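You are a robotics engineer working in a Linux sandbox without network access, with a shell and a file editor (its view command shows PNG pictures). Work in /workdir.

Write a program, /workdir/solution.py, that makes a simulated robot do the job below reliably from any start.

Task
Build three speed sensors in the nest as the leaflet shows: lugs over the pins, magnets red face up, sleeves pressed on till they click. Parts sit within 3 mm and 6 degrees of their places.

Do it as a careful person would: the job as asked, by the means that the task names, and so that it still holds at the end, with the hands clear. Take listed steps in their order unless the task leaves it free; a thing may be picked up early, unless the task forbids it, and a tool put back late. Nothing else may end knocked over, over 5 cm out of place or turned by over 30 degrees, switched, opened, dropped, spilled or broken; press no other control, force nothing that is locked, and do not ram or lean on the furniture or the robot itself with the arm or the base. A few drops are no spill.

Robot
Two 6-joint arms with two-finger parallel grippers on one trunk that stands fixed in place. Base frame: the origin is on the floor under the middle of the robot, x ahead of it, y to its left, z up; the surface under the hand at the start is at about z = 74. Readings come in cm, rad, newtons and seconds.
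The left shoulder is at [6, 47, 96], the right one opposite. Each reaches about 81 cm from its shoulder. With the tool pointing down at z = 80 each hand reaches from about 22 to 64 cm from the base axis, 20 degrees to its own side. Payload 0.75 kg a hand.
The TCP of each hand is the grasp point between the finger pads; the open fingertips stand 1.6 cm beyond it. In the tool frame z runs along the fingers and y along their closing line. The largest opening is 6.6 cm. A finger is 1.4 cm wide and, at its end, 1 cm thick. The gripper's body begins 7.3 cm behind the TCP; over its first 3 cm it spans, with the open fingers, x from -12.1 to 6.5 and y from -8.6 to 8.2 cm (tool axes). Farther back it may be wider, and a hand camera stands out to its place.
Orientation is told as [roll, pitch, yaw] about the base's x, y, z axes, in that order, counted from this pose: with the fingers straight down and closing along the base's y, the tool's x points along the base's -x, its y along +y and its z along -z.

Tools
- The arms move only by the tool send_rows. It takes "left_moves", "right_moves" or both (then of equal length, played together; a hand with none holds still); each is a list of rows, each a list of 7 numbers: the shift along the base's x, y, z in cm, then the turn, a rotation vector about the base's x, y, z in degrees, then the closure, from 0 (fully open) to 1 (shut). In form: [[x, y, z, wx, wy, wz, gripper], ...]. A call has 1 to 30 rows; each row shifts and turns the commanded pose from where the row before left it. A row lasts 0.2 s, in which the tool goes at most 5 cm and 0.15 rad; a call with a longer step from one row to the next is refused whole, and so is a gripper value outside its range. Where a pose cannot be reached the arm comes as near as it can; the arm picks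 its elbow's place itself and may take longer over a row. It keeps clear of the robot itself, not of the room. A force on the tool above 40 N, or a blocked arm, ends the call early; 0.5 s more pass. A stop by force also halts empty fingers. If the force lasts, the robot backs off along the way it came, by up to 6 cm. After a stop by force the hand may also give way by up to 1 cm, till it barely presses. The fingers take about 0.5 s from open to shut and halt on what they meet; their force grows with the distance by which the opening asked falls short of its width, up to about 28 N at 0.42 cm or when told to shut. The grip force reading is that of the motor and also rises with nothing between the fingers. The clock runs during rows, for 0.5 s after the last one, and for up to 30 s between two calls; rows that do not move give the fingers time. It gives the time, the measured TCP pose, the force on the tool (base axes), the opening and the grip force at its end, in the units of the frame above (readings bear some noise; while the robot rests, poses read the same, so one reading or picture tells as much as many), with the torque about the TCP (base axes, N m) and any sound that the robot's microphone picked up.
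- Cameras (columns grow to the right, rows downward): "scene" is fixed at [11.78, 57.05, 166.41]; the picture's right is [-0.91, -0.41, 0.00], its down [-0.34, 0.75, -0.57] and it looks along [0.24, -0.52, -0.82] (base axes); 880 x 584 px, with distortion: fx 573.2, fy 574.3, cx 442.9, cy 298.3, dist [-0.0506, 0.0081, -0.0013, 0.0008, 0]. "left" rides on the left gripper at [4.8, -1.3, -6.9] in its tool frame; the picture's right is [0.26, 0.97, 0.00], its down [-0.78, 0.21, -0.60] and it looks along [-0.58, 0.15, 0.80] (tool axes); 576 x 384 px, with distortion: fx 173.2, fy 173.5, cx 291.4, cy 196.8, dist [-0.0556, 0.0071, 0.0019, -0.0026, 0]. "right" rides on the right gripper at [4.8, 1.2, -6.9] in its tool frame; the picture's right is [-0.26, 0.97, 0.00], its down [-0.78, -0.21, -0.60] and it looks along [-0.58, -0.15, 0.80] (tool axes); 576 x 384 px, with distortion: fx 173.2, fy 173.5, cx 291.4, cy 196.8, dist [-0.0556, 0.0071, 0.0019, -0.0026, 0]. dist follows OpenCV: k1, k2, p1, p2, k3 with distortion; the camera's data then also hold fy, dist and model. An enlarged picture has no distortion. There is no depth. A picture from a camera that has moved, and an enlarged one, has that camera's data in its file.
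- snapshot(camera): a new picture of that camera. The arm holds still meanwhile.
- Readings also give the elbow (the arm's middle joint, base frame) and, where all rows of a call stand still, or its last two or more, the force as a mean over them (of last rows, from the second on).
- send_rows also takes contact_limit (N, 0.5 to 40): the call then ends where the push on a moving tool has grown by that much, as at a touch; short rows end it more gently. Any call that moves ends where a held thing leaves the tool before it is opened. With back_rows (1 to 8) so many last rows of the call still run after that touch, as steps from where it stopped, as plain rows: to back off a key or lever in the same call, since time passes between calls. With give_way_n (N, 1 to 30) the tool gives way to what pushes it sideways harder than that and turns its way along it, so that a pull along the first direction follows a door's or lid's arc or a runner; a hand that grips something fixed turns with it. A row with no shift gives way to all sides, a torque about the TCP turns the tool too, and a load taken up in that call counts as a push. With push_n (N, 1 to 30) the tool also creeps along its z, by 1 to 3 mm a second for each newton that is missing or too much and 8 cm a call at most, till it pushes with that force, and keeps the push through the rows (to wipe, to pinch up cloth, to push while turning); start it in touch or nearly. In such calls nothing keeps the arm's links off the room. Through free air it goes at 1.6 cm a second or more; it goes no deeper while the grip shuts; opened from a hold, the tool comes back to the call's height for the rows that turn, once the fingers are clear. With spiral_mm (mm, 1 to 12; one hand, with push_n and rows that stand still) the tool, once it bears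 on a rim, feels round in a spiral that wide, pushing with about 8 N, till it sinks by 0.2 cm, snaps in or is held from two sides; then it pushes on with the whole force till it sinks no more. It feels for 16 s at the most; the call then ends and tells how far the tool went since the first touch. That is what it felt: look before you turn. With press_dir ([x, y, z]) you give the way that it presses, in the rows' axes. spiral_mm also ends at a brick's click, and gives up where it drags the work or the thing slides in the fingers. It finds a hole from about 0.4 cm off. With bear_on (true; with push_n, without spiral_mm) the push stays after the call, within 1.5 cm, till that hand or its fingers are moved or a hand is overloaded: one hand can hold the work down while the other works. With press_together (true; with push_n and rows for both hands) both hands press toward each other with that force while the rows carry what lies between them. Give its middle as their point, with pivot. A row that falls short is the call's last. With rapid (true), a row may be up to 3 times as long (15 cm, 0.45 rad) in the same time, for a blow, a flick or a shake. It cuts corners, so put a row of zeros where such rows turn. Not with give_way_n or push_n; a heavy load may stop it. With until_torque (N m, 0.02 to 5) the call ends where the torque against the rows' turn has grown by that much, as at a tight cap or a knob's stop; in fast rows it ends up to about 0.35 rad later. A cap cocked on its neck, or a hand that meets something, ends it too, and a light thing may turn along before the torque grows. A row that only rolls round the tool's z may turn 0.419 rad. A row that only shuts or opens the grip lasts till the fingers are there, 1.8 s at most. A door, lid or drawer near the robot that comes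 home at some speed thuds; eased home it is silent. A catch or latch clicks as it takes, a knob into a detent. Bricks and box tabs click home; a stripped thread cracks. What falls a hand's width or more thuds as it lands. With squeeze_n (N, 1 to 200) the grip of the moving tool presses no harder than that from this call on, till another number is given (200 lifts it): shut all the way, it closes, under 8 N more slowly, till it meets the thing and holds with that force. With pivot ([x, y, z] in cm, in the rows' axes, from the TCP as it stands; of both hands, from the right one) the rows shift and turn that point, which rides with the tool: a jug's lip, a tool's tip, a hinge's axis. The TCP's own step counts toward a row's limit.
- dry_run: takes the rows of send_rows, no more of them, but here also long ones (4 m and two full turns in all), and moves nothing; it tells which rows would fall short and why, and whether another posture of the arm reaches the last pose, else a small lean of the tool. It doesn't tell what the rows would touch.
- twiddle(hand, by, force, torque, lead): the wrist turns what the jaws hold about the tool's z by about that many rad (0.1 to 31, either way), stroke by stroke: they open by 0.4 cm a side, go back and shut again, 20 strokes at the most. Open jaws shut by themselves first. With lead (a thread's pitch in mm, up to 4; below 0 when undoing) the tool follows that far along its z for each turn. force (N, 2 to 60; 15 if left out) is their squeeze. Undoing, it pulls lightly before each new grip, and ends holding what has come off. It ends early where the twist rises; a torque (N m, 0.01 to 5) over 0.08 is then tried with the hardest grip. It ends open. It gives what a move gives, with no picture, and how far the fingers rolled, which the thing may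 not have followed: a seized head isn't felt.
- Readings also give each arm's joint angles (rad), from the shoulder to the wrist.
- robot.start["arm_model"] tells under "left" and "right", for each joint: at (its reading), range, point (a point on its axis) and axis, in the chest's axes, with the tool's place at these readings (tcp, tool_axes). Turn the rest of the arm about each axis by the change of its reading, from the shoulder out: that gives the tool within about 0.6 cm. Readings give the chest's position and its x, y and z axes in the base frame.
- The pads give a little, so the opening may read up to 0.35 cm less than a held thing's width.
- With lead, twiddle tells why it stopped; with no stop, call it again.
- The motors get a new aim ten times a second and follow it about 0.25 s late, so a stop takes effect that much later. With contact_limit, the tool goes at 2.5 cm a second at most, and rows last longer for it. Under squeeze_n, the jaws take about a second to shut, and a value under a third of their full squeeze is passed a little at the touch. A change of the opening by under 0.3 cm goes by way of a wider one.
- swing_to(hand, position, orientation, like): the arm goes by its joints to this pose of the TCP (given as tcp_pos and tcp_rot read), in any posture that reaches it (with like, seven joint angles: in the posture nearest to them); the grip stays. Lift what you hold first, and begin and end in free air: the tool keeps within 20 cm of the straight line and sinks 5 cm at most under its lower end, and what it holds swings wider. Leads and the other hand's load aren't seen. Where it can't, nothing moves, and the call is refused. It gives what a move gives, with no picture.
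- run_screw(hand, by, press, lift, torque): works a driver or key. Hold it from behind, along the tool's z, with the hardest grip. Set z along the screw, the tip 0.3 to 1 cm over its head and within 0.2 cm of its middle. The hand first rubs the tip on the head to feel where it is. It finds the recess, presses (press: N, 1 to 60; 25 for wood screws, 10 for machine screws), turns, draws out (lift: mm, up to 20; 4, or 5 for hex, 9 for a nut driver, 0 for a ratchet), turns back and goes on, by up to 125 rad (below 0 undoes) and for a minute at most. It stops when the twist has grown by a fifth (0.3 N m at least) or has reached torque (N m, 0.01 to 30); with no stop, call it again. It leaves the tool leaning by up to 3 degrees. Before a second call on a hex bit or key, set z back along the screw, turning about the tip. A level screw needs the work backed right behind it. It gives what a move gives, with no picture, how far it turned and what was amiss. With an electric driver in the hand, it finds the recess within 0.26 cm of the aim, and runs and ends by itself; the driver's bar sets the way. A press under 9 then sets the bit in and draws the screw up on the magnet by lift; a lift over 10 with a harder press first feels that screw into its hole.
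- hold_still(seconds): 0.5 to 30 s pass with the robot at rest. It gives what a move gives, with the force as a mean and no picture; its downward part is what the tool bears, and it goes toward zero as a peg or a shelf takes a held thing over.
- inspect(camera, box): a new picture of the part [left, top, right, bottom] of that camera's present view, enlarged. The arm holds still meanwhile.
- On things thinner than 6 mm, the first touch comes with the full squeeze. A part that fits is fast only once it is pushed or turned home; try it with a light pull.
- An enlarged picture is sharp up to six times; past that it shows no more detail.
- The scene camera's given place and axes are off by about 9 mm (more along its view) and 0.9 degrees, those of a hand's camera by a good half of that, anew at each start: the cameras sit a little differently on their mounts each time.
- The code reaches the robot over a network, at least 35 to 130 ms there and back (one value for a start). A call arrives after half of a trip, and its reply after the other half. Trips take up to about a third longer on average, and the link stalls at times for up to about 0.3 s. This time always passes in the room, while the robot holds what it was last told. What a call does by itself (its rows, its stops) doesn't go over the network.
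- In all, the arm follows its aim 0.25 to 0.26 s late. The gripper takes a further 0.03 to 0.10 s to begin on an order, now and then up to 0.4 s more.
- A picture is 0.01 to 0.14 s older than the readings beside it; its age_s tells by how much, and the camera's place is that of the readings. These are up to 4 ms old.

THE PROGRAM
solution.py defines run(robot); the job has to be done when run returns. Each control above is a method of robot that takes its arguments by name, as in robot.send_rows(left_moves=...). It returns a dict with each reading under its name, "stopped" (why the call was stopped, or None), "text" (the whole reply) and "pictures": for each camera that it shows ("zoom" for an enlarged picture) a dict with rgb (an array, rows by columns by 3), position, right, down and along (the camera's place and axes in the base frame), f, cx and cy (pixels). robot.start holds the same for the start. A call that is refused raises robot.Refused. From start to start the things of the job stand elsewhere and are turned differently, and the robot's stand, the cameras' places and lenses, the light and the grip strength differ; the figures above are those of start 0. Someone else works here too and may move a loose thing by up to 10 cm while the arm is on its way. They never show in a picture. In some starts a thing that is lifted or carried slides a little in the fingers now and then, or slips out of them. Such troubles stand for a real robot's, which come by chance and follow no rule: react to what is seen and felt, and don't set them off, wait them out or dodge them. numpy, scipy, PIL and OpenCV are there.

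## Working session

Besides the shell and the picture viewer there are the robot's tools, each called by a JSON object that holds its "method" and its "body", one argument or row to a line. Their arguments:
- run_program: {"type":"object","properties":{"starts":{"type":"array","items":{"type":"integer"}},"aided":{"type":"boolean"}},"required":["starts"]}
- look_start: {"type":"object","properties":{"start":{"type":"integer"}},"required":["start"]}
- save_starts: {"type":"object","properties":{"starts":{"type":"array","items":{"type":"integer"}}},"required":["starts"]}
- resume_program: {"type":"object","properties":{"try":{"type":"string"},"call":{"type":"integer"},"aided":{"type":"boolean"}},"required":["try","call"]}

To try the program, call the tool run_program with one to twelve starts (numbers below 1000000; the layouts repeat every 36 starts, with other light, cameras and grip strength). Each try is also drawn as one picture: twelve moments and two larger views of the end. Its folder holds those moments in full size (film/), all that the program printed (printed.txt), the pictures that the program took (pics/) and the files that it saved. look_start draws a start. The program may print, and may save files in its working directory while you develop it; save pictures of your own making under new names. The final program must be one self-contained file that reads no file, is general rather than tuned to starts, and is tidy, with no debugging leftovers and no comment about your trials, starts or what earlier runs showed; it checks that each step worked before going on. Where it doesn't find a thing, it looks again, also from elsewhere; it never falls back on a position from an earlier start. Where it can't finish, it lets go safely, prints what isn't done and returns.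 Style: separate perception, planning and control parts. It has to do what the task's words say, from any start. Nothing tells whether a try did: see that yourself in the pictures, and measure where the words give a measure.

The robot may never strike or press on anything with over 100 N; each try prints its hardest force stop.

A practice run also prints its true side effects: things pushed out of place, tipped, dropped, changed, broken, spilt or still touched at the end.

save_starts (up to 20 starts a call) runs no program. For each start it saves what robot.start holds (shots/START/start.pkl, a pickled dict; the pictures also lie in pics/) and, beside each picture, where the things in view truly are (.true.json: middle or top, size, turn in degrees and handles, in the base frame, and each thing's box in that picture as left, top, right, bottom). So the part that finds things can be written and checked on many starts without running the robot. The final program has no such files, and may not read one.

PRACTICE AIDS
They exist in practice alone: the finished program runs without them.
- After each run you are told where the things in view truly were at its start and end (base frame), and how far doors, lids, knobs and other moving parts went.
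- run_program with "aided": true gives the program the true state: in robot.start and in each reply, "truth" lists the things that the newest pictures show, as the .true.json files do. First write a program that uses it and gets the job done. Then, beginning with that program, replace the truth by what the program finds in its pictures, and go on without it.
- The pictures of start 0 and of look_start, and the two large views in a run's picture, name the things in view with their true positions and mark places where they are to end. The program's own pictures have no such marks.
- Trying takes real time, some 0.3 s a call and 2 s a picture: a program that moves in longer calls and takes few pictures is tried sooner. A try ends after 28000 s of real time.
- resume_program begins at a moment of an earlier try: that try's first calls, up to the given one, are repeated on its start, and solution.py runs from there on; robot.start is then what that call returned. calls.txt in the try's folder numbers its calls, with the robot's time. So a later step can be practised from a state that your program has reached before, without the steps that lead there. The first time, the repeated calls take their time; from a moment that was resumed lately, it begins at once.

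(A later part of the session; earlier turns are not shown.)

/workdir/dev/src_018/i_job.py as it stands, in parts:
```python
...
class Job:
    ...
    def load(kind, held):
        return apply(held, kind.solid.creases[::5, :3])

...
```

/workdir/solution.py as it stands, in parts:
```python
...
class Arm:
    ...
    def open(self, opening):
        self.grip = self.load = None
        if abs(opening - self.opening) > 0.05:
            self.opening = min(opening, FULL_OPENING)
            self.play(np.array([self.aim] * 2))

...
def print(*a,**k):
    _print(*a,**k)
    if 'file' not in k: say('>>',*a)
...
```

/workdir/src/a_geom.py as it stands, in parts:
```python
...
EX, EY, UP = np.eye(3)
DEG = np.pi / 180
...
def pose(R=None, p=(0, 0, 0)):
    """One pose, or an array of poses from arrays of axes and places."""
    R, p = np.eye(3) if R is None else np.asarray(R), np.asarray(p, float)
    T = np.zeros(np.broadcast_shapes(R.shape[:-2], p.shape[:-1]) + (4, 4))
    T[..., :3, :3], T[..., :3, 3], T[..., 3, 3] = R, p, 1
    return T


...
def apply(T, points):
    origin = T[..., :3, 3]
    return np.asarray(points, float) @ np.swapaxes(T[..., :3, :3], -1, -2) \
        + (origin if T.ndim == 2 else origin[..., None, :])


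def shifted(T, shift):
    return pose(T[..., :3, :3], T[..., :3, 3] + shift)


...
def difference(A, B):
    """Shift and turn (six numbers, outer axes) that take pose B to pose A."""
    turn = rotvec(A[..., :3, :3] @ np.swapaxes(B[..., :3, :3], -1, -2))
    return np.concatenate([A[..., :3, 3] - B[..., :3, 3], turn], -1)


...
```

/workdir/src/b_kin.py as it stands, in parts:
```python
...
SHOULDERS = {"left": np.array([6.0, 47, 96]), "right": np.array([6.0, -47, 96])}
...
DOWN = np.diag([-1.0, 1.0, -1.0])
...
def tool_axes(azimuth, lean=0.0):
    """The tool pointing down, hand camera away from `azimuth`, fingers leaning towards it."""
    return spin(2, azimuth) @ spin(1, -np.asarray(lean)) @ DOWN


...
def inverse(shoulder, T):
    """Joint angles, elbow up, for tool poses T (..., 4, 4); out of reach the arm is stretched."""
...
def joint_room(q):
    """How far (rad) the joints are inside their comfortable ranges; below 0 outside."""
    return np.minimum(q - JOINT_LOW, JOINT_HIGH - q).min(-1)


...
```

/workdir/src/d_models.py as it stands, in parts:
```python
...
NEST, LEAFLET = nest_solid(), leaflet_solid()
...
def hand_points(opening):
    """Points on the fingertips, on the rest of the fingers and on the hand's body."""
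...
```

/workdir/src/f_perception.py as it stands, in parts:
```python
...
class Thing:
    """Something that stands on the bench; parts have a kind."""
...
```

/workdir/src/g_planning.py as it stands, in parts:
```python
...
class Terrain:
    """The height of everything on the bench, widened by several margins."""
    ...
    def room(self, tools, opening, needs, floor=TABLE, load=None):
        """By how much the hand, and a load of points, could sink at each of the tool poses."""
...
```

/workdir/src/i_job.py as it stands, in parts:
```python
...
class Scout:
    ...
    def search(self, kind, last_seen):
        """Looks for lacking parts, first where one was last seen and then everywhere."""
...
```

{"method": "run_program", "body": {
  "starts": [47,49,50,54,55,37]
}}

```text
start 47: the program ran to its end; ended at 1696 s after 957 calls; force stops 0; side effects: none; picture: runs/028_start47/film.png
truly, at the start (base frame, cm): sensor head middle [51.0, 6.1, 75.2], turned 46.0 degrees; seal ring middle [55.9, -8.0, 74.4], turned 71.0 degrees; ring magnet middle [28.9, 13.7, 74.4], turned 37.0 degrees; copper coil middle [35.7, -14.6, 74.8], turned 62.0 degrees; sensor head middle [38.5, 39.9, 78.0], turned 1.0 degrees; seal ring middle [26.1, -33.2, 74.4], turned 165.0 degrees; ring magnet middle [45.5, 41.0, 75.2], turned -115.0 degrees; copper coil middle [28.8, -4.5, 74.8], turned -164.0 degrees; sensor head middle [29.4, -9.7, 74.9], turned -137.0 degrees; seal ring middle [55.0, -2.0, 74.4], turned 40.0 degrees; ring magnet middle [54.2, 16.9, 74.4], turned -46.0 degrees; copper coil middle [35.9, -23.4, 75.6], turned -17.0 degrees; sensor sleeve middle [54.2, -34.6, 75.8], turned -21.0 degrees; sensor sleeve middle [49.2, -2.8, 75.8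], turned -99.0 degrees; sensor sleeve middle [26.8, -22.2, 75.2], turned -87.0 degrees; head kit board middle [45.8, 32.2, 75.2], turned -90.0 degrees
truly, at the end (base frame, cm): sensor head middle [40.4, 2.0, 78.1], turned -90.0 degrees; seal ring middle [41.2, 1.9, 77.7], turned 89.0 degrees; ring magnet middle [41.3, 9.4, 79.1], turned 52.0 degrees; copper coil middle [41.2, 2.0, 80.3], turned 112.0 degrees; sensor head middle [40.4, 9.5, 78.2], turned -90.0 degrees; seal ring middle [41.2, -5.5, 77.7], turned -107.0 degrees; ring magnet middle [41.2, 2.0, 79.1], turned -147.0 degrees; copper coil middle [41.2, 9.4, 80.3], turned -156.0 degrees; sensor head middle [40.5, -5.5, 78.2], turned -90.0 degrees; ring magnet middle [41.3, -5.5, 79.1], turned -83.0 degrees; copper coil middle [41.3, -5.4, 80.3], turned -34.0 degrees; sensor sleeve middle [41.3, -5.5, 79.9], turned 8.0 degrees; sensor sleeve middle [41.3, 2.0, 79.9], turned -83.0 degrees; sensor sleeve middle [26.8, -22.2, 75.2], turned -87.0 degrees; coil kit board middle [39.3, -27.4, 74.6], turned -89.0 degrees; head kit board middle [45.8, 32.2, 75.2], turned -90.0 degrees
Setback: a head is not where it was seen
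Setback: the fingers do not get to the sleeve
Setback: the right arm was stopped: out of reach
Setback: the right arm was stopped: out of reach
Setback: the right arm was stopped: out of reach
Setback: the right arm was stopped: out of reach
Setback: the right arm was stopped: out of reach
Setback: the right arm was stopped: out of reach
Setback: the right arm was stopped: out of reach
Not finished: dev limit
Sensor 1 is built.
Sensor 2 is built.
Sensor 3 lacks its sleeve.

start 49: the program ran to its end; ended at 1526 s after 954 calls; force stops 0; side effects: none; picture: runs/028_start49/film.png
truly, at the start (base frame, cm): seal ring middle [37.5, -2.3, 74.4], turned -111.0 degrees; ring magnet middle [62.0, 6.3, 74.4], turned -39.0 degrees; copper coil middle [39.8, -10.7, 74.8], turned -87.0 degrees; sensor head middle [38.2, 10.6, 75.2], turned -28.0 degrees; seal ring middle [50.1, -48.0, 74.4], turned -32.0 degrees; ring magnet middle [52.5, 12.9, 74.4], turned 86.0 degrees; copper coil middle [40.0, -15.8, 74.8], turned 108.0 degrees; sensor head middle [39.0, 6.2, 77.2], turned -58.0 degrees; seal ring middle [61.0, -34.6, 75.2], turned 106.0 degrees; ring magnet middle [58.7, 10.4, 74.4], turned 46.0 degrees; copper coil middle [44.7, -35.0, 75.6], turned 81.0 degrees; sensor sleeve middle [63.9, -11.7, 75.8], turned -138.0 degrees; sensor sleeve middle [49.0, -32.3, 76.6], turned 99.0 degrees; sensor sleeve middle [49.3, -20.2, 76.6], turned 105.0 degrees; head kit board middle [46.0, 25.0, 75.2], turned -88.0 degrees; coil kit board middle [52.7, -29.3, 74.6], turned -93.0 degrees
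truly, at the end (base frame, cm): sensor head middle [50.5, 4.5, 78.2], turned -90.0 degrees; seal ring middle [51.3, 4.4, 77.7], turned -97.0 degrees; ring magnet middle [51.3, -10.5, 79.1], turned -40.0 degrees; copper coil middle [51.3, 4.5, 80.3], turned -60.0 degrees; sensor head middle [50.4, -10.5, 78.2], turned -90.0 degrees; seal ring middle [51.3, -10.6, 77.7], turned 12.0 degrees; ring magnet middle [51.3, 4.5, 79.1], turned 101.0 degrees; copper coil middle [51.4, -3.0, 80.3], turned 155.0 degrees; sensor head middle [50.5, -3.0, 78.1], turned -90.0 degrees; seal ring middle [51.4, -3.0, 77.7], turned 135.0 degrees; ring magnet middle [51.4, -3.0, 79.1], turned 79.0 degrees; copper coil middle [51.3, -10.5, 80.3], turned 109.0 degrees; sensor sleeve middle [51.3, 4.5, 79.9], turned -149.0 degrees; sensor sleeve middle [51.3, -10.5, 79.9], turned 128.0 degrees; sensor sleeve middle [51.3, -3.0, 79.9], turned 90.0 degrees; coil kit board middle [52.7, -29.3, 74.6], turned -93.0 degrees
Sensor 1 is built.
Sensor 2 is built.
Sensor 3 is built.

start 50: the program ran to its end; ended at 1490 s after 970 calls; force stops 0; side effects: none; picture: runs/028_start50/film.png
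truly, at the start (base frame, cm): sensor head middle [62.4, 29.5, 77.2], turned -117.0 degrees; seal ring middle [45.3, -54.0, 74.4], turned -53.0 degrees; ring magnet middle [35.6, -4.4, 74.4], turned -175.0 degrees; copper coil middle [54.7, -23.8, 74.8], turned -112.0 degrees; sensor head middle [34.3, 27.6, 77.2], turned -97.0 degrees; seal ring middle [32.4, -39.8, 74.4], turned -123.0 degrees; ring magnet middle [56.0, 0.9, 74.4], turned 137.0 degrees; copper coil middle [62.5, -29.7, 74.8], turned 97.0 degrees; sensor head middle [41.3, 5.4, 75.4], turned 176.0 degrees; seal ring middle [70.8, -37.7, 74.4], turned 76.0 degrees; ring magnet middle [54.7, -2.8, 74.4], turned -90.0 degrees; copper coil middle [55.3, -15.7, 74.8], turned 172.0 degrees; sensor sleeve middle [35.3, -16.2, 75.8], turned 21.0 degrees; sensor sleeve middle [60.0, -14.2, 75.8], turned 173.0 degrees; sensor sleeve middle [39.4, -27.5, 75.2], turned 179.0 degrees; head kit board middle [44.5, 14.5, 75.2], turned -90.0 degrees
truly, at the end (base frame, cm): sensor head middle [45.5, -5.5, 78.2], turned -91.0 degrees; seal ring middle [46.3, -13.0, 77.7], turned 7.0 degrees; ring magnet middle [46.4, -13.0, 79.1], turned -173.0 degrees; sensor head middle [45.5, -20.5, 78.1], turned -89.0 degrees; seal ring middle [46.3, -20.4, 77.7], turned -106.0 degrees; ring magnet middle [46.3, -5.5, 79.1], turned 145.0 degrees; sensor head middle [45.5, -12.9, 78.1], turned -90.0 degrees; seal ring middle [46.4, -5.5, 77.7], turned 77.0 degrees; sensor sleeve middle [46.3, -20.4, 79.9], turned 7.0 degrees; sensor sleeve middle [46.3, -5.5, 79.9], turned -172.0 degrees; sensor sleeve middle [46.4, -12.9, 79.9], turned 76.0 degrees; coil kit board middle [44.9, -39.3, 74.6], turned -91.0 degrees; feed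 bar middle [38.5, 79.0, 74.6], turned -90.0 degrees; head kit board middle [44.5, 14.5, 75.2], turned -90.0 degrees
Setback: the fingers do not get to the magnet
Sensor 1 is built.
Sensor 2 is built.
Sensor 3 is built.

start 54: the program ran to its end; ended at 1681 s after 893 calls; force stops 0; side effects: none; picture: runs/028_start54/film.png
truly, at the start (base frame, cm): sensor head middle [48.3, 12.7, 76.9], turned 4.0 degrees; seal ring middle [35.6, -30.4, 75.2], turned 95.0 degrees; ring magnet middle [42.0, 26.1, 75.2], turned 1.0 degrees; copper coil middle [56.7, 6.5, 74.8], turned -82.0 degrees; sensor head middle [57.0, 12.2, 77.2], turned 113.0 degrees; seal ring middle [30.4, -25.5, 74.4], turned 125.0 degrees; ring magnet middle [54.3, 30.5, 74.4], turned 92.0 degrees; copper coil middle [40.5, -45.5, 74.8], turned 133.0 degrees; sensor head middle [33.9, 7.1, 77.2], turned 179.0 degrees; seal ring middle [58.6, -32.0, 74.4], turned -121.0 degrees; ring magnet middle [33.3, -3.2, 74.4], turned -160.0 degrees; copper coil middle [31.5, -20.2, 74.8], turned -29.0 degrees; sensor sleeve middle [33.8, -7.7, 75.8], turned 164.0 degrees; sensor sleeve middle [58.5, -5.4, 75.8], turned 155.0 degrees; sensor sleeve middle [57.4, -37.1, 75.8], turned -94.0 degrees; head kit board middle [43.0, 24.0, 75.2], turned -95.0 degrees
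truly, at the end (base frame, cm): sensor head middle [45.4, -3.0, 78.1], turned -90.0 degrees; seal ring middle [46.2, -10.5, 77.7], turned 110.0 degrees; ring magnet middle [46.2, 4.5, 79.1], turned -27.0 degrees; copper coil middle [46.2, 4.5, 80.3], turned -100.0 degrees; sensor head middle [45.4, -10.5, 78.2], turned -90.0 degrees; seal ring middle [46.2, 4.5, 77.7], turned -100.0 degrees; sensor head middle [45.4, 4.5, 78.2], turned -90.0 degrees; seal ring middle [46.2, -2.9, 77.7], turned -136.0 degrees; ring magnet middle [46.2, -10.5, 79.1], turned -174.0 degrees; sensor sleeve middle [46.3, -10.5, 79.9], turned 163.0 degrees; sensor sleeve middle [46.3, 4.5, 79.9], turned 156.0 degrees; sensor sleeve middle [46.3, -3.0, 79.9], turned -63.0 degrees; coil kit board middle [44.5, -30.5, 74.6], turned -90.0 degrees; head kit board middle [43.0, 24.0, 75.2], turned -95.0 degrees
Sensor 1 is built.
Sensor 2 is built.
Sensor 3 is built.

start 55: the program ran to its end; ended at 1242 s after 760 calls; force stops 2, the hardest at 45 N; side effects: none; picture: runs/028_start55/film.png
truly, at the start (base frame, cm): sensor head middle [58.6, 11.1, 77.2], turned 9.0 degrees; seal ring middle [58.2, -15.8, 74.4], turned -97.0 degrees; ring magnet middle [27.1, 29.1, 74.4], turned -29.0 degrees; copper coil middle [28.2, 0.6, 74.8], turned -142.0 degrees; sensor head middle [36.6, 19.5, 78.0], turned -131.0 degrees; seal ring middle [29.7, -4.4, 74.4], turned -108.0 degrees; ring magnet middle [52.3, 24.1, 74.4], turned 67.0 degrees; copper coil middle [49.4, -12.8, 74.8], turned 103.0 degrees; sensor head middle [27.0, -12.1, 77.2], turned 0.0 degrees; seal ring middle [26.5, -38.5, 74.4], turned -14.0 degrees; ring magnet middle [36.9, 4.4, 74.8], turned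 -19.0 degrees; copper coil middle [54.8, -35.6, 74.8], turned -17.0 degrees; sensor sleeve middle [27.4, -33.2, 75.2], turned 89.0 degrees; sensor sleeve middle [35.3, -22.2, 75.2], turned -1.0 degrees; sensor sleeve middle [33.9, -50.3, 75.8], turned -88.0 degrees; head kit board middle [37.7, 19.2, 75.2], turned -89.0 degrees
truly, at the end (base frame, cm): sensor head middle [40.5, -0.5, 78.2], turned -90.0 degrees; seal ring middle [41.3, -0.5, 77.7], turned -86.0 degrees; ring magnet middle [41.4, -15.5, 79.1], turned -70.0 degrees; copper coil middle [41.3, -15.6, 80.3], turned -157.0 degrees; sensor head middle [40.5, -8.0, 78.1], turned -90.0 degrees; seal ring middle [41.4, -8.1, 77.7], turned -122.0 degrees; ring magnet middle [41.3, -0.6, 79.1], turned 39.0 degrees; sensor head middle [40.5, -15.5, 78.2], turned -90.0 degrees; seal ring middle [41.3, -15.6, 77.7], turned 61.0 degrees; ring magnet middle [41.4, -8.1, 79.1], turned 175.0 degrees; copper coil middle [41.3, -0.6, 80.3], turned 35.0 degrees; sensor sleeve middle [27.4, -33.2, 75.2], turned 89.0 degrees; sensor sleeve middle [35.3, -22.2, 75.2], turned -1.0 degrees; sensor sleeve middle [41.4, -8.0, 79.9], turned -42.0 degrees; coil kit board middle [39.8, -35.1, 74.6], turned -93.0 degrees; head kit board middle [37.7, 19.2, 75.2], turned -89.0 degrees
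Setback: the right arm was stopped: out of reach
Setback: the right arm was stopped: stopped in row 8 (right hand): the force on the tool passed its limit at 45 N (the readings are from after the stop) (hand on the robot's body); the commanded pose is now the measured one
Setback: the right arm was stopped: out of reach
Setback: the right arm was stopped: out of reach
Setback: the right arm was stopped: out of reach
Setback: the right arm was stopped: out of reach
Setback: the right arm was stopped: stopped in row 7 (right hand): the force on the tool passed its limit at 45 N (the readings are from after the stop) (hand on the robot's body); the commanded pose is now the measured one
Setback: the right arm was stopped: out of reach
Setback: the right arm was stopped: out of reach
Not finished: dev limit
Sensor 1 lacks its sleeve.
Sensor 2 is built.
Sensor 3 lacks its sleeve.

start 37: the program ran to its end; ended at 1269 s after 825 calls; force stops 0; side effects: none; picture: runs/028_start37/film.png
truly, at the start (base frame, cm): sensor head middle [54.7, 21.6, 77.2], turned 19.0 degrees; seal ring middle [29.6, -6.5, 74.4], turned 9.0 degrees; ring magnet middle [50.7, 0.4, 74.4], turned -56.0 degrees; copper coil middle [32.8, -13.7, 74.8], turned 137.0 degrees; sensor head middle [45.6, 34.6, 77.2], turned -101.0 degrees; seal ring middle [32.1, -51.0, 74.4], turned -150.0 degrees; ring magnet middle [30.5, 35.9, 74.4], turned -113.0 degrees; copper coil middle [53.8, -13.4, 74.8], turned -7.0 degrees; sensor head middle [27.4, 8.3, 77.2], turned 166.0 degrees; seal ring middle [57.9, -9.6, 74.4], turned -176.0 degrees; ring magnet middle [33.7, 7.6, 74.4], turned 122.0 degrees; copper coil middle [57.1, -17.8, 74.8], turned -76.0 degrees; sensor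 sleeve middle [44.3, -21.5, 75.2], turned -104.0 degrees; sensor sleeve middle [52.1, -48.4, 75.8], turned -105.0 degrees; sensor sleeve middle [56.1, -4.0, 75.8], turned 16.0 degrees; head kit board middle [39.5, 19.5, 75.2], turned -90.0 degrees
truly, at the end (base frame, cm): sensor head middle [40.5, -7.9, 78.1], turned -90.0 degrees; seal ring middle [41.4, -8.0, 77.7], turned -3.0 degrees; copper coil middle [41.2, -15.5, 80.3], turned 165.0 degrees; sensor head middle [40.5, -0.4, 78.2], turned -89.0 degrees; seal ring middle [41.3, -15.5, 77.7], turned -91.0 degrees; ring magnet middle [41.3, -0.4, 79.1], turned 127.0 degrees; copper coil middle [41.4, -7.9, 80.3], turned 8.0 degrees; sensor head middle [40.4, -15.5, 78.2], turned -90.0 degrees; seal ring middle [41.2, -0.4, 77.7], turned -160.0 degrees; ring magnet middle [41.3, -15.6, 79.1], turned 109.0 degrees; copper coil middle [41.3, -0.5, 80.3], turned -53.0 degrees; sensor sleeve middle [41.3, -15.5, 79.9], turned -24.0 degrees; sensor sleeve middle [41.4, -7.9, 79.9], turned -60.0 degrees; sensor sleeve middle [41.3, -0.4, 79.9], turned 2.0 degrees; coil kit board middle [39.5, -35.5, 74.6], turned -90.0 degrees; head kit board middle [39.5, 19.5, 75.2], turned -90.0 degrees
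Sensor 1 is built.
Sensor 2 is built.
Sensor 3 is built.
```

```bash
cd /workdir; ./lg 028_start47 915 960 "recheck" 230 | head -40; echo; ./lg 028_start55 725 765 "recheck" 230 | head -30
```

```text
919 #156 fit_station head e0.89 c0.77 n125 moved [-0.07 -0.01 -0.07] [0.1 -0.09 0.32]
919 #157 top sleeve e0.84 c1.00 n188 moved [-0. 0.03 -0.] [0.12 0.03 0.]
919 gauge 1 -0.0
919 STATE sleeve
919 MOVE sleeve [27.43 -22.4 75.15] tilt 90.0 yaw 179 to 2 stops 169
919 grasp right cost 8.6 d 2.46 lean 37 az 3 q [1.23 0.41 2.46 -1.59 0.6 2.68]
922 #158 confirm sleeve e0.79 c1.00 n191 moved [0.05 0.09 0.04] [-0.01 0.16 -0.03]
922 grasp right cost 5.1 d 2.46 lean 37 az 3 q [1.23 0.41 2.46 -1.58 0.6 2.67]
925 !! None ["right hand out of reach, approached as far as the arm can: row 5 (row 5: the arm would meet the robot's body; short by 0.8 cm and 0.0 rad)"]
925 >> Setback: the right arm was stopped: out of reach
926 STATE sleeve
926 MOVE sleeve [27.48 -22.32 75.19] tilt 89.8 yaw -178 to 2 stops 169
926 grasp right cost 5.1 d 2.46 lean 37 az 3 q [1.23 0.41 2.46 -1.58 0.6 2.67]
928 #160 confirm sleeve e0.79 c1.00 n191 moved [-0. -0.03 0.02] [0. -0.04 0.05]
928 grasp right cost 5.1 d 2.46 lean 37 az 3 q [1.23 0.41 2.46 -1.58 0.6 2.68]
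930 !! None ["right hand out of reach, approached as far as the arm can: row 5 (row 5: the arm would meet the robot's body; short by 0.7 cm and 0.0 rad)"]
930 >> Setback: the right arm was stopped: out of reach
931 STATE sleeve
931 MOVE sleeve [27.48 -22.34 75.21] tilt 89.9 yaw -178 to 2 stops 169
931 grasp right cost 5.1 d 2.46 lean 37 az 3 q [1.23 0.41 2.46 -1.58 0.6 2.68]
933 #162 confirm sleeve e0.83 c1.00 n191 moved [0.02 0.02 0.] [0. -0.02 0.02]
933 grasp right cost 5.1 d 2.46 lean 37 az 3 q [1.23 0.41 2.46 -1.58 0.6 2.68]
935 !! None ["right hand out of reach, approached as far as the arm can: row 5 (row 5: the arm would meet the robot's body; short by 0.7 cm and 0.0 rad)"]
935 >> Setback: the right arm was stopped: out of reach
936 STATE sleeve
936 MOVE sleeve [27.49 -22.32 75.21] tilt 89.9 yaw -178 to 2 stops 169
936 grasp right cost 5.1 d 2.46 lean 37 az 3 q [1.23 0.41 2.46 -1.58 0.6 2.68]
938 #164 confirm sleeve e0.81 c1.00 n190 moved [0. -0.01 -0.02] [-0. 0.01 -0.03]
938 grasp right cost 5.1 d 2.46 lean 37 az 3 q [1.23 0.41 2.46 -1.58 0.6 2.68]
940 !! None ["right hand out of reach, approached as far as the arm can: row 5 (row 5: the arm would meet the robot's body; short by 0.7 cm and 0.0 rad)"]
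940 >> Setback: the right arm was stopped: out of reach
941 STATE sleeve
941 MOVE sleeve [27.5 -22.33 75.19] tilt 89.9 yaw -178 to 2 stops 169
941 grasp right cost 5.1 d 2.46 lean 37 az 3 q [1.23 0.41 2.46 -1.58 0.6 2.68]
943 #166 confirm sleeve e0.76 c1.00 n191 moved [-0.02 -0.01 -0.02] [0. -0.04 -0.03]
943 grasp right cost 5.1 d 2.46 lean 37 az 3 q [1.23 0.41 2.46 -1.58 0.6 2.68]
945 !! None ["right hand out of reach, approached as far as the arm can: row 4 (row 4: the arm would meet the robot's body; short by 0.4 cm and 0.0 rad)"]
945 >> Setback: the right arm was stopped: out of reach
946 STATE sleeve
946 MOVE sleeve [27.47 -22.34 75.17] tilt 89.9 yaw -178 to 2 stops 169

726 #126 confirm sleeve e0.82 c1.00 n191 moved [-0.01 -0.01 0.] [-0. 0.03 0.01]
726 grasp right cost 4.7 d 2.46 lean 36 az 0 q [1.11 0.39 2.62 -1.56 0.69 2.53]
728 !! None ["right hand out of reach, approached as far as the arm can: row 5 (row 5: the arm would meet the robot's body; short by 0.5 cm and 0.0 rad)"]
728 >> Setback: the right arm was stopped: out of reach
729 STATE sleeve
729 MOVE sleeve [28.32 -32.68 75.18] tilt 90.2 yaw 0 to 0 stops 1
729 grasp right cost 4.7 d 2.46 lean 36 az 0 q [1.11 0.39 2.62 -1.56 0.69 2.53]
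731 #128 confirm sleeve e0.82 c1.00 n190 moved [0.01 0.02 0.02] [0. -0.03 0.02]
731 grasp right cost 4.7 d 2.46 lean 36 az 0 q [1.11 0.39 2.62 -1.56 0.69 2.53]
733 !! None ["right hand out of reach, approached as far as the arm can: row 5 (row 5: the arm would meet the robot's body; short by 0.7 cm and 0.0 rad)"]
733 >> Setback: the right arm was stopped: out of reach
734 STATE sleeve
734 MOVE sleeve [28.34 -32.66 75.2] tilt 90.3 yaw 0 to 0 stops 1
734 grasp right cost 4.7 d 2.46 lean 36 az 0 q [1.11 0.39 2.62 -1.56 0.69 2.53]
736 #130 confirm sleeve e0.81 c1.00 n190 moved [0. 0.01 -0.] [0. -0. 0.01]
736 grasp right cost 4.7 d 2.46 lean 36 az 0 q [1.11 0.39 2.62 -1.56 0.69 2.53]
738 !! None ["right hand out of reach, approached as far as the arm can: row 4 (row 4: the arm would meet the robot's body; short by 0.5 cm and 0.0 rad)"]
738 >> Setback: the right arm was stopped: out of reach
739 STATE sleeve
739 MOVE sleeve [28.34 -32.65 75.19] tilt 90.3 yaw 0 to 0 stops 1
739 grasp right cost 4.7 d 2.46 lean 36 az 0 q [1.11 0.39 2.62 -1.56 0.69 2.53]
741 #132 confirm sleeve e0.81 c1.00 n190 moved [0.01 -0.01 0.01] [-0. 0. -0.01]
741 grasp right cost 4.7 d 2.46 lean 36 az 0 q [1.11 0.39 2.62 -1.56 0.69 2.53]
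743 !! None ["right hand out of reach, approached as far as the arm can: row 5 (row 5: the arm would meet the robot's body; short by 0.6 cm and 0.0 rad)"]
743 >> Setback: the right arm was stopped: out of reach
744 STATE sleeve
744 MOVE sleeve [28.35 -32.66 75.2] tilt 90.3 yaw 0 to 0 stops 1
744 grasp right cost 4.7 d 2.46 lean 36 az 0 q [1.11 0.39 2.62 -1.56 0.69 2.53]
746 #134 confirm sleeve e0.82 c1.00 n191 moved [-0.02 0. -0.] [0. -0.02 -0.01]
746 grasp right cost 4.7 d 2.46 lean 36 az -0 q [1.11 0.39 2.62 -1.56 0.69 2.53]
```

```bash
cd /workdir && cat src/b_kin.py | sed -n 1,60p
```

```text
# ======================================================================================
# KINEMATICS
# ======================================================================================

SHOULDERS = {"left": np.array([6.0, 47, 96]), "right": np.array([6.0, -47, 96])}
UPPER_ARM, FOREARM, HAND = np.hypot(6.0, 30.0), 30.0, 20.0
ARM_BEND = np.arctan2(30.0, 6.0)
FLANGE = np.array([[0, 0, 1], [0, 1, 0], [-1, 0, 0.0]])
DOWN = np.diag([-1.0, 1.0, -1.0])
JOINT_LOW = np.array([-2.6, -1.5, 0.55, -2.6, 0.22, -2.85])     # clear of stops and singular postures
JOINT_HIGH = np.array([2.6, 1.17, 2.9, 2.6, 2.12, 2.85])


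def spin(axis, angles):
    """Rotation matrices about the x, y or z axis (0, 1, 2), for any array of angles."""
    angles = np.asarray(angles, float)
    R = np.zeros(angles.shape + (3, 3))
    i, j = (axis + 1) % 3, (axis + 2) % 3
    R[..., axis, axis] = 1
    R[..., i, i] = R[..., j, j] = np.cos(angles)
    R[..., j, i] = np.sin(angles)
    R[..., i, j] = -np.sin(angles)
    return R


def tool_axes(azimuth, lean=0.0):
    """The tool pointing down, hand camera away from `azimuth`, fingers leaning towards it."""
    return spin(2, azimuth) @ spin(1, -np.asarray(lean)) @ DOWN


def forward(shoulder, q):
    """Tool poses for joint angles q (..., 6)."""
    upper = spin(2, q[..., 0]) @ spin(1, q[..., 1])
    fore = upper @ spin(1, q[..., 2] - np.pi / 2)
    hand = fore @ spin(0, q[..., 3]) @ spin(1, q[..., 4]) @ spin(0, q[..., 5])
    return pose(hand @ FLANGE, shoulder + upper @ [6.0, 0, 30] + FOREARM * fore[..., 0] + HAND * hand[..., 0])


def inverse(shoulder, T):
    """Joint angles, elbow up, for tool poses T (..., 4, 4); out of reach the arm is stretched."""
    w = T[..., :3, 3] - HAND * T[..., :3, 2] - shoulder
    span = np.linalg.norm(w, axis=-1)
    rise = np.arcsin(w[..., 2] / span)
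    spread = (UPPER_ARM ** 2 - FOREARM ** 2) / span
    q0 = np.arctan2(w[..., 1], w[..., 0])
    q1 = ARM_BEND - rise - np.arccos(np.clip((span + spread) / (2 * UPPER_ARM), -1, 1))
    slope = np.arccos(np.clip((span - spread) / (2 * FOREARM), -1, 1)) - rise
    M = np.swapaxes(spin(2, q0) @ spin(1, slope), -1, -2) @ T[..., :3, :3] @ FLANGE.T
    return np.stack([q0, q1, np.pi / 2 + slope - q1, np.arctan2(M[..., 1, 0], -M[..., 2, 0]),
                     np.arccos(np.clip(M[..., 0, 0], -1, 1)),
                     np.arctan2(M[..., 0, 1], M[..., 0, 2])], -1)


def joint_room(q):
    """How far (rad) the joints are inside their comfortable ranges; below 0 outside."""
    return np.minimum(q - JOINT_LOW, JOINT_HIGH - q).min(-1)
```

```bash
cd /workdir && ./lg 028_start55 690 724 "recheck" 200 | grep -v confirm | head -14; grep -n "!!" runs/028_start55/log.txt | grep -v "click\|snap" | cut -c1-150 | head -4; grep -l "robot's body" runs/*/log.txt | wc -l; grep -h "out of reach" runs/*/log.txt | grep '!!' | sed 's/.*(row [0-9]*: //;s/;.*//' | sort | uniq -c
```

```text
691 #118 fit_station head e0.82 c1.00 n175 moved [-0.02 -0.02 -0.04] [0.11 0.01 -0.03]
692 #119 held sleeve e0.81 c1.00 n181 moved [-0. -0. -0.] [0.01 0.04 0.]
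697 lined: left 0.08 rt [-0.1 -0.3] turn [-0.3 0. -0.] Fz 4.2 [-0.4 -1.8] [0.1 -0.8] [-0.1 -0.5] [-1.3 -0.3]
707 !! None ['heard: snap']
707 lowered: left 0.11 rt [-0.1 -0.2] turn [-0.2 -0.2 -0.3] Fz 7.1 [-0.1 -0.3] [0. -0.2] z80.87 z80.59 z80.24 z79.84 z79.54 z79.16 z78.78 z78.38
713 #120 fit_station head e0.93 c0.70 n104 moved [0.08 -0.06 0.03] [0.07 0.06 0.05]
713 #121 top sleeve e0.91 c1.00 n186 moved [0.04 0.01 -0.03] [0.11 -0.08 -0.]
713 gauge 1 -0.03
713 STATE sleeve
713 MOVE sleeve [28.35 -33. 75.18] tilt 90.0 yaw 179 to 0 stops 1
713 grasp right cost 4.6 d 2.46 lean 36 az -1 q [1.1 0.39 2.62 -1.56 0.69 2.53]
715 grasp right cost 4.7 d 2.46 lean 36 az 0 q [1.11 0.39 2.62 -1.56 0.69 2.53]
718 !! None ["right hand out of reach, approached as far as the arm can: row 4 (row 4: the arm would meet the robot's body; short by 0.5 cm and 0.0 rad)"]
718 >> Setback: the right arm was stopped: out of reach
278:[718 1176s]    !! None ["right hand out of reach, approached as far as the arm can: row 4 (row 4: the arm would meet the robot's body; short by 0.
286:[723 1184s]    !! stopped in row 8 (right hand): the force on the tool passed its limit at 45 N (the readings are from after the stop) (hand on th
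294:[728 1191s]    !! None ["right hand out of reach, approached as far as the arm can: row 5 (row 5: the arm would meet the robot's body; short by 0.
302:[733 1199s]    !! None ["right hand out of reach, approached as far as the arm can: row 5 (row 5: the arm would meet the robot's body; short by 0.
2
      1 joint 6 at its end (1 is at the shoulder)
      2 the arm is stretched
     14 the arm would meet the robot's body
```

View /workdir/runs/028_start55/film.png

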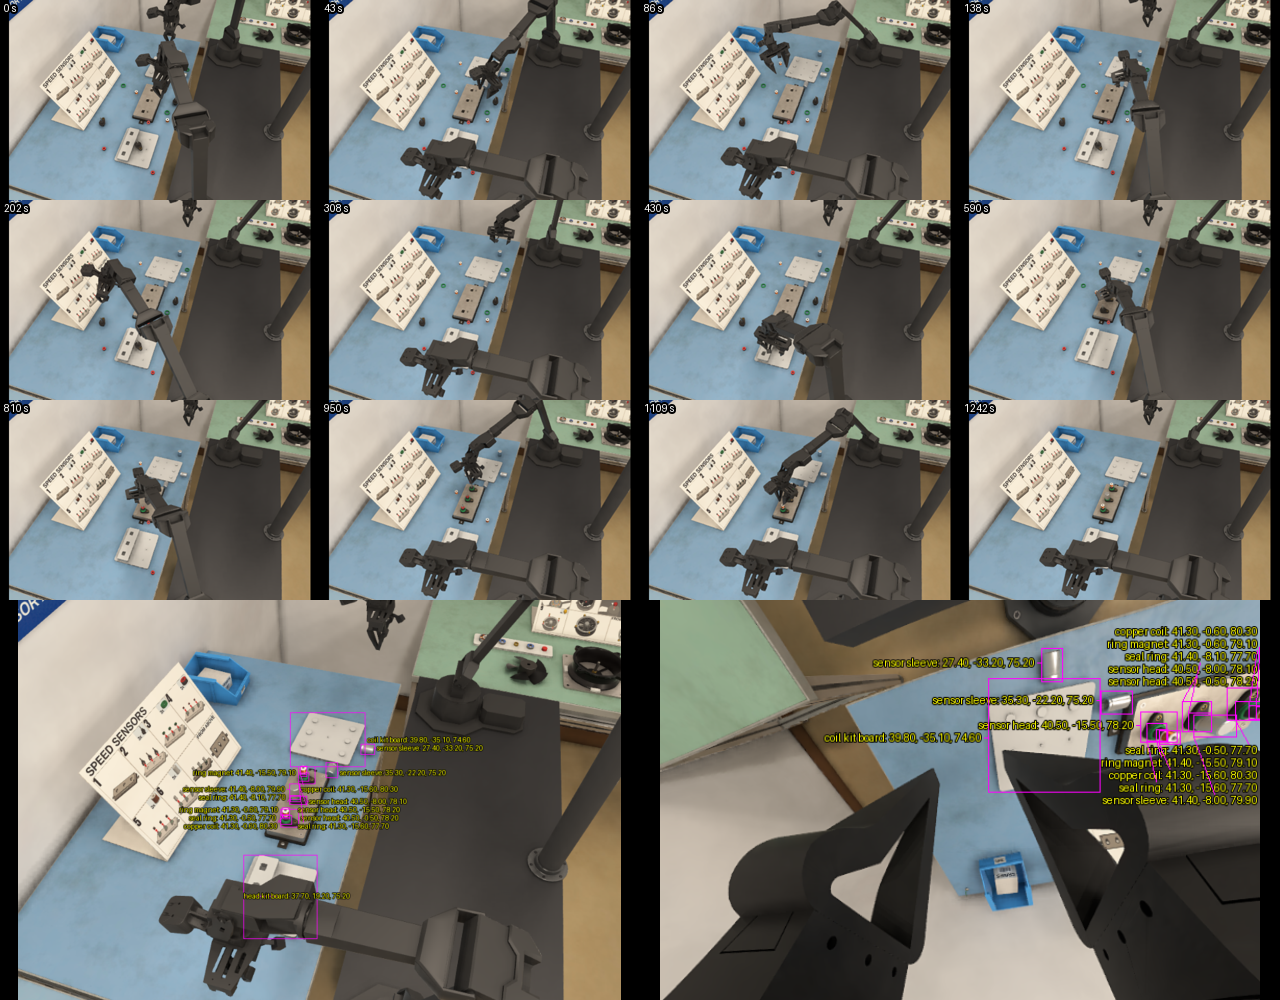

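```bash
cd /workdir && cat src/a_geom.py src/b_kin.py > solution.py && cat >> solution.py <<'E'
import pickle
def run(robot):
    st=robot.start;out=[]
    T0=pose(Rotation.from_euler("xyz", st["right_tcp_rot"]).as_matrix() @ DOWN, st["right_tcp_pos"])
    def row(A,B):
        d=difference(B,A);return [*map(float,d[:3]),*map(float,d[3:]/DEG),0.0]
    for y,z in ((-10,76.5),(-24,76.5),(-36,76.5),(-24,82),(-24,88)):
        for az in (0,40,80,-40,120):
            for lean in (0,20,36,55,75):
                if lean==0 and az not in(0,80): continue
                A=pose(tool_axes(az*DEG,lean*DEG),[44,y,z+10]);B=shifted(A,-10*UP)
                rows=[row(T0,A),row(A,B)]+[[-1.0,0,0,0,0,0,0]]*28
                try: r=robot.dry_run(right_moves=rows);t=r['text']
                except robot.Refused as e: t='REF '+str(e)
                out.append((y,z,az,lean,t))
    pickle.dump(out,open('dry.pkl','wb'));print(out[2][4][:900]);print(list(r.keys()))
E
```

```text
(no output)
```

{"method": "run_program", "body": {
  "starts": [0]
}}

```text
start 0: the program ran to its end; ended at 12 s after 110 calls; force stops 0; side effects: none; picture: runs/029_start0/film.png
truly, at the start (base frame, cm): sensor head middle [56.1, 39.6, 77.2], turned 117.0 degrees; seal ring middle [57.5, -6.5, 74.4], turned -167.0 degrees; ring magnet middle [47.3, 41.6, 74.4], turned -155.0 degrees; copper coil middle [27.1, -39.4, 74.8], turned 85.0 degrees; sensor head middle [55.7, 15.2, 77.2], turned 30.0 degrees; seal ring middle [30.2, -13.0, 74.4], turned -173.0 degrees; ring magnet middle [48.5, -5.2, 74.4], turned 179.0 degrees; copper coil middle [52.8, 7.5, 74.8], turned -8.0 degrees; sensor head middle [27.9, 39.0, 77.2], turned 88.0 degrees; seal ring middle [29.7, -1.5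, 74.4], turned 157.0 degrees; ring magnet middle [32.6, 27.5, 75.2], turned 139.0 degrees; copper coil middle [55.1, -1.3, 74.8], turned -89.0 degrees; sensor sleeve middle [26.8, -22.1, 75.8], turned 98.0 degrees; sensor sleeve middle [37.8, -12.9, 75.8], turned -88.0 degrees; sensor sleeve middle [50.0, -9.7, 75.8], turned -36.0 degrees; coil kit board middle [39.5, -25.5, 74.6], turned -90.0 degrees
truly, at the end (base frame, cm): sensor head middle [56.1, 39.6, 77.2], turned 117.0 degrees; seal ring middle [57.5, -6.5, 74.4], turned -167.0 degrees; ring magnet middle [47.3, 41.6, 74.4], turned -155.0 degrees; copper coil middle [27.1, -39.4, 74.8], turned 85.0 degrees; sensor head middle [55.7, 15.2, 77.2], turned 30.0 degrees; seal ring middle [30.2, -13.0, 74.4], turned -173.0 degrees; ring magnet middle [48.5, -5.2, 74.4], turned 179.0 degrees; copper coil middle [52.8, 7.5, 74.8], turned -8.0 degrees; sensor head middle [27.9, 39.0, 77.2], turned 88.0 degrees; seal ring middle [29.7, -1.5, 74.4], turned 157.0 degrees; ring magnet middle [32.6, 27.5, 75.2], turned 139.0 degrees; copper coil middle [55.1, -1.3, 74.8], turned -89.0 degrees; sensor sleeve middle [26.8, -22.1, 75.8], turned 98.0 degrees; sensor sleeve middle [37.8, -12.9, 75.8], turned -88.0 degrees; sensor sleeve middle [50.0, -9.7, 75.8], turned -36.0 degrees; coil kit board middle [39.5, -25.5, 74.6], turned -90.0 degrees
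right hand would fall short: row 19, 20, 21, 22, 23, 24, 25, 26, 27, 28, 29, 30 (row 19: the arm would meet the robot's body; short by 1.0 cm and 0.0 rad; no clear posture reaches the last pose from here)
['stopped', 'text', 'every row is in reach', 'pictures']
```

```bash
cd /workdir && export OMP_NUM_THREADS=1 && cat > dev/u4.py <<'E'
exec(open('/workdir/dev/core.py').read())
import re
out=pickle.load(open('runs/029_start0/dry.pkl','rb'))
class A: shoulder=SHOULDERS['right']
ter=Terrain([Thing(LEAFLET,pose(None,[70,0,74]))])
rows={}
for y,z,az,lean,t in out:
    m=re.search(r'\(row (\d+): ([^;]*);',t)
    xs=44-np.arange(0,29.);tools=pose(tool_axes(az*DEG,lean*DEG),np.c_[xs,0*xs+y,0*xs+z])
    ok=(ter.room(tools,3.6,ter.BARE)>0)&(joint_room(inverse(A.shoulder,tools))>0)
    mine=xs[np.argmin(ok)] if not ok.all() else 0
    rows.setdefault((y,z),[]).append(f'{az}/{lean}:{44-(int(m[1])-2) if m else "-"}{(m[2].split()[-1][:1] if m else "")}({mine:.0f})')
for k,v in rows.items(): print(k,' '.join(v))
E
python3 dev/u4.py
```

```text
(-10, 76.5) 0/0:20b(20) 0/20:26b(23) 0/36:27b(25) 0/55:33b(32) 0/75:39b(44) 40/20:26b(25) 40/36:28b(44) 40/55:45p(44) 40/75:44s(44) 80/0:23b(23) 80/20:25b(24) 80/36:26b(24) 80/55:26b(32) 80/75:31s(44) -40/20:26b(25) -40/36:28b(26) -40/55:31b(30) -40/75:44s(44) 120/20:23b(22) 120/36:22b(21) 120/55:22b(19) 120/75:22b(44)
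(-24, 76.5) 0/0:20b(20) 0/20:26b(23) 0/36:27b(25) 0/55:33b(42) 0/75:42s(44) 40/20:26b(39) 40/36:31s(44) 40/55:45p(44) 40/75:45p(44) 80/0:23b(23) 80/20:25b(24) 80/36:26b(26) 80/55:29s(37) 80/75:36s(44) -40/20:26b(25) -40/36:28b(26) -40/55:31b(30) -40/75:35b(44) 120/20:23b(22) 120/36:22b(21) 120/55:22b(26) 120/75:23s(44)
(-36, 76.5) 0/0:20b(20) 0/20:26b(42) 0/36:29s(39) 0/55:44s(44) 0/75:44s(44) 40/20:26b(40) 40/36:29s(38) 40/55:40s(44) 40/75:45p(44) 80/0:23b(23) 80/20:25b(24) 80/36:26b(28) 80/55:29s(37) 80/75:35s(44) -40/20:26b(25) -40/36:28b(26) -40/55:31b(38) -40/75:36s(44) 120/20:23b(22) 120/36:22b(23) 120/55:22b(30) 120/75:23s(44)
(-24, 82) 0/0:18b(0) 0/20:18b(22) 0/36:19b(23) 0/55:28b(25) 0/75:34b(44) 40/20:21b(22) 40/36:31s(44) 40/55:45p(44) 40/75:45p(44) 80/0:21b(17) 80/20:21b(18) 80/36:23b(19) 80/55:24b(30) 80/75:32s(40) -40/20:21b(22) -40/36:22b(22) -40/55:25b(28) -40/75:32b(35) 120/20:21b(17) 120/36:21b(17) 120/55:22b(18) 120/75:22b(28)
(-24, 88) 0/0:-(0) 0/20:-(0) 0/36:-(0) 0/55:-(0) 0/75:-(35) 40/20:-(0) 40/36:-(42) 40/55:31s(44) 40/75:20b(44) 80/0:-(0) 80/20:-(0) 80/36:-(0) 80/55:-(23) 80/75:23s(33) -40/20:-(0) -40/36:-(0) -40/55:-(0) -40/75:-(24) 120/20:-(0) 120/36:-(0) 120/55:-(0) 120/75:-(20)
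```

```bash
cd /workdir && export OMP_NUM_THREADS=1 && cat > dev/u4.py <<'E'
exec(open('/workdir/dev/core.py').read())
import re
out=pickle.load(open('runs/029_start0/dry.pkl','rb'))
P=hand_points(3.6)
for X,H in ((14,85),(16,83),(17,83),(17,85),(18,83),(18,82),(17.5,84)):
  res=[]
  for y,z,az,lean,t in out:
    m=re.search(r'\(row (\d+): ([^;]*);',t)
    if not m or 'body' not in m[2] or y!=-24 and y!=-10: continue
    xs=44-np.arange(0,34.,0.5);tools=pose(tool_axes(az*DEG,lean*DEG),np.c_[xs,0*xs+y,0*xs+z])
    pts=apply(tools,P[2]);hit=((pts[...,0]<X+0.6)&(pts[...,2]<H+0.45)).any(1)
    if hit.any() and y==-10 or z>80: res.append(f'{az}/{lean}:{(xs[hit.argmax()] if hit.any() else 0)-(44-(int(m[1])-2)):.0f}')
  print(X,H,' '.join(res))
E
python3 dev/u4.py
```

```text
14 85 0/0:1 0/20:-2 0/36:-2 0/55:-1 0/75:-0 40/20:-1 40/36:-1 80/0:0 80/20:-1 80/36:-2 80/55:-2 -40/20:-1 -40/36:-1 -40/55:-0 120/20:-1 120/36:-1 120/55:-2 120/75:-4 0/0:-18 0/20:4 0/36:4 0/55:-2 0/75:4 40/20:1 80/0:-21 80/20:-3 80/36:-4 80/55:0 -40/20:1 -40/36:0 -40/55:3 -40/75:4 120/20:-8 120/36:-8 120/55:-4 120/75:-4 40/75:4
16 83 0/0:3 0/20:-0 0/36:0 0/55:-3 0/75:2 40/20:0 40/36:1 80/0:-3 80/20:1 80/36:0 80/55:0 -40/20:0 -40/36:1 -40/55:-1 120/20:-0 120/36:0 120/55:-0 120/75:-2 0/0:-18 0/20:-18 0/36:6 0/55:-0 0/75:2 40/20:-21 80/0:-21 80/20:-21 80/36:-2 80/55:2 -40/20:-21 -40/36:2 -40/55:3 -40/75:2 120/20:-21 120/36:-7 120/55:-2 120/75:-2 40/75:4
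17 83 0/0:4 0/20:0 0/36:1 0/55:-2 0/75:2 40/20:2 40/36:2 80/0:-2 80/20:2 80/36:2 80/55:2 -40/20:2 -40/36:2 -40/55:0 120/20:0 120/36:2 120/55:0 120/75:-0 0/0:-18 0/20:-18 0/36:7 0/55:0 0/75:2 40/20:-21 80/0:-21 80/20:-21 80/36:-2 80/55:3 -40/20:-21 -40/36:4 -40/55:4 -40/75:3 120/20:-21 120/36:-6 120/55:-1 120/75:-1 40/75:4
17 85 0/0:4 0/20:0 0/36:1 0/55:2 0/75:2 40/20:2 40/36:2 80/0:4 80/20:2 80/36:2 80/55:2 -40/20:2 -40/36:2 -40/55:2 120/20:2 120/36:2 120/55:1 120/75:-0 0/0:-18 0/20:8 0/36:7 0/55:0 0/75:8 40/20:4 80/0:-21 80/20:0 80/36:-2 80/55:4 -40/20:4 -40/36:4 -40/55:6 -40/75:6 120/20:-6 120/36:-4 120/55:-0 120/75:-0 40/75:7
18 83 0/0:5 0/20:2 0/36:2 0/55:-1 0/75:4 40/20:2 40/36:3 80/0:-1 80/20:3 80/36:2 80/55:2 -40/20:2 -40/36:3 -40/55:1 120/20:2 120/36:2 120/55:2 120/75:0 0/0:-18 0/20:-18 0/36:8 0/55:2 0/75:4 40/20:-21 80/0:-21 80/20:-21 80/36:-0 80/55:4 -40/20:-21 -40/36:4 -40/55:5 -40/75:4 120/20:-21 120/36:-5 120/55:0 120/75:0 40/75:6
18 82 0/20:0 0/36:2 0/55:-1 0/75:4 40/20:2 40/36:2 80/20:3 80/36:2 80/55:2 -40/20:2 -40/36:2 -40/55:1 120/20:0 120/36:2 120/55:2 120/75:0 0/0:-18 0/20:-18 0/36:-19 0/55:2 0/75:-1 40/20:-21 80/0:-21 80/20:-21 80/36:-23 80/55:-2 -40/20:-21 -40/36:-22 -40/55:4 -40/75:0 120/20:-21 120/36:-21 120/55:-6 120/75:0 40/75:-20
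17.5 84 0/0:4 0/20:1 0/36:2 0/55:2 0/75:3 40/20:2 40/36:2 80/0:4 80/20:2 80/36:2 80/55:2 -40/20:2 -40/36:2 -40/55:3 120/20:2 120/36:2 120/55:2 120/75:0 0/0:-18 0/20:-18 0/36:8 0/55:1 0/75:8 40/20:-21 80/0:-21 80/20:-21 80/36:-1 80/55:4 -40/20:-21 -40/36:4 -40/55:4 -40/75:7 120/20:-21 120/36:-5 120/55:-0 120/75:0 40/75:8
```

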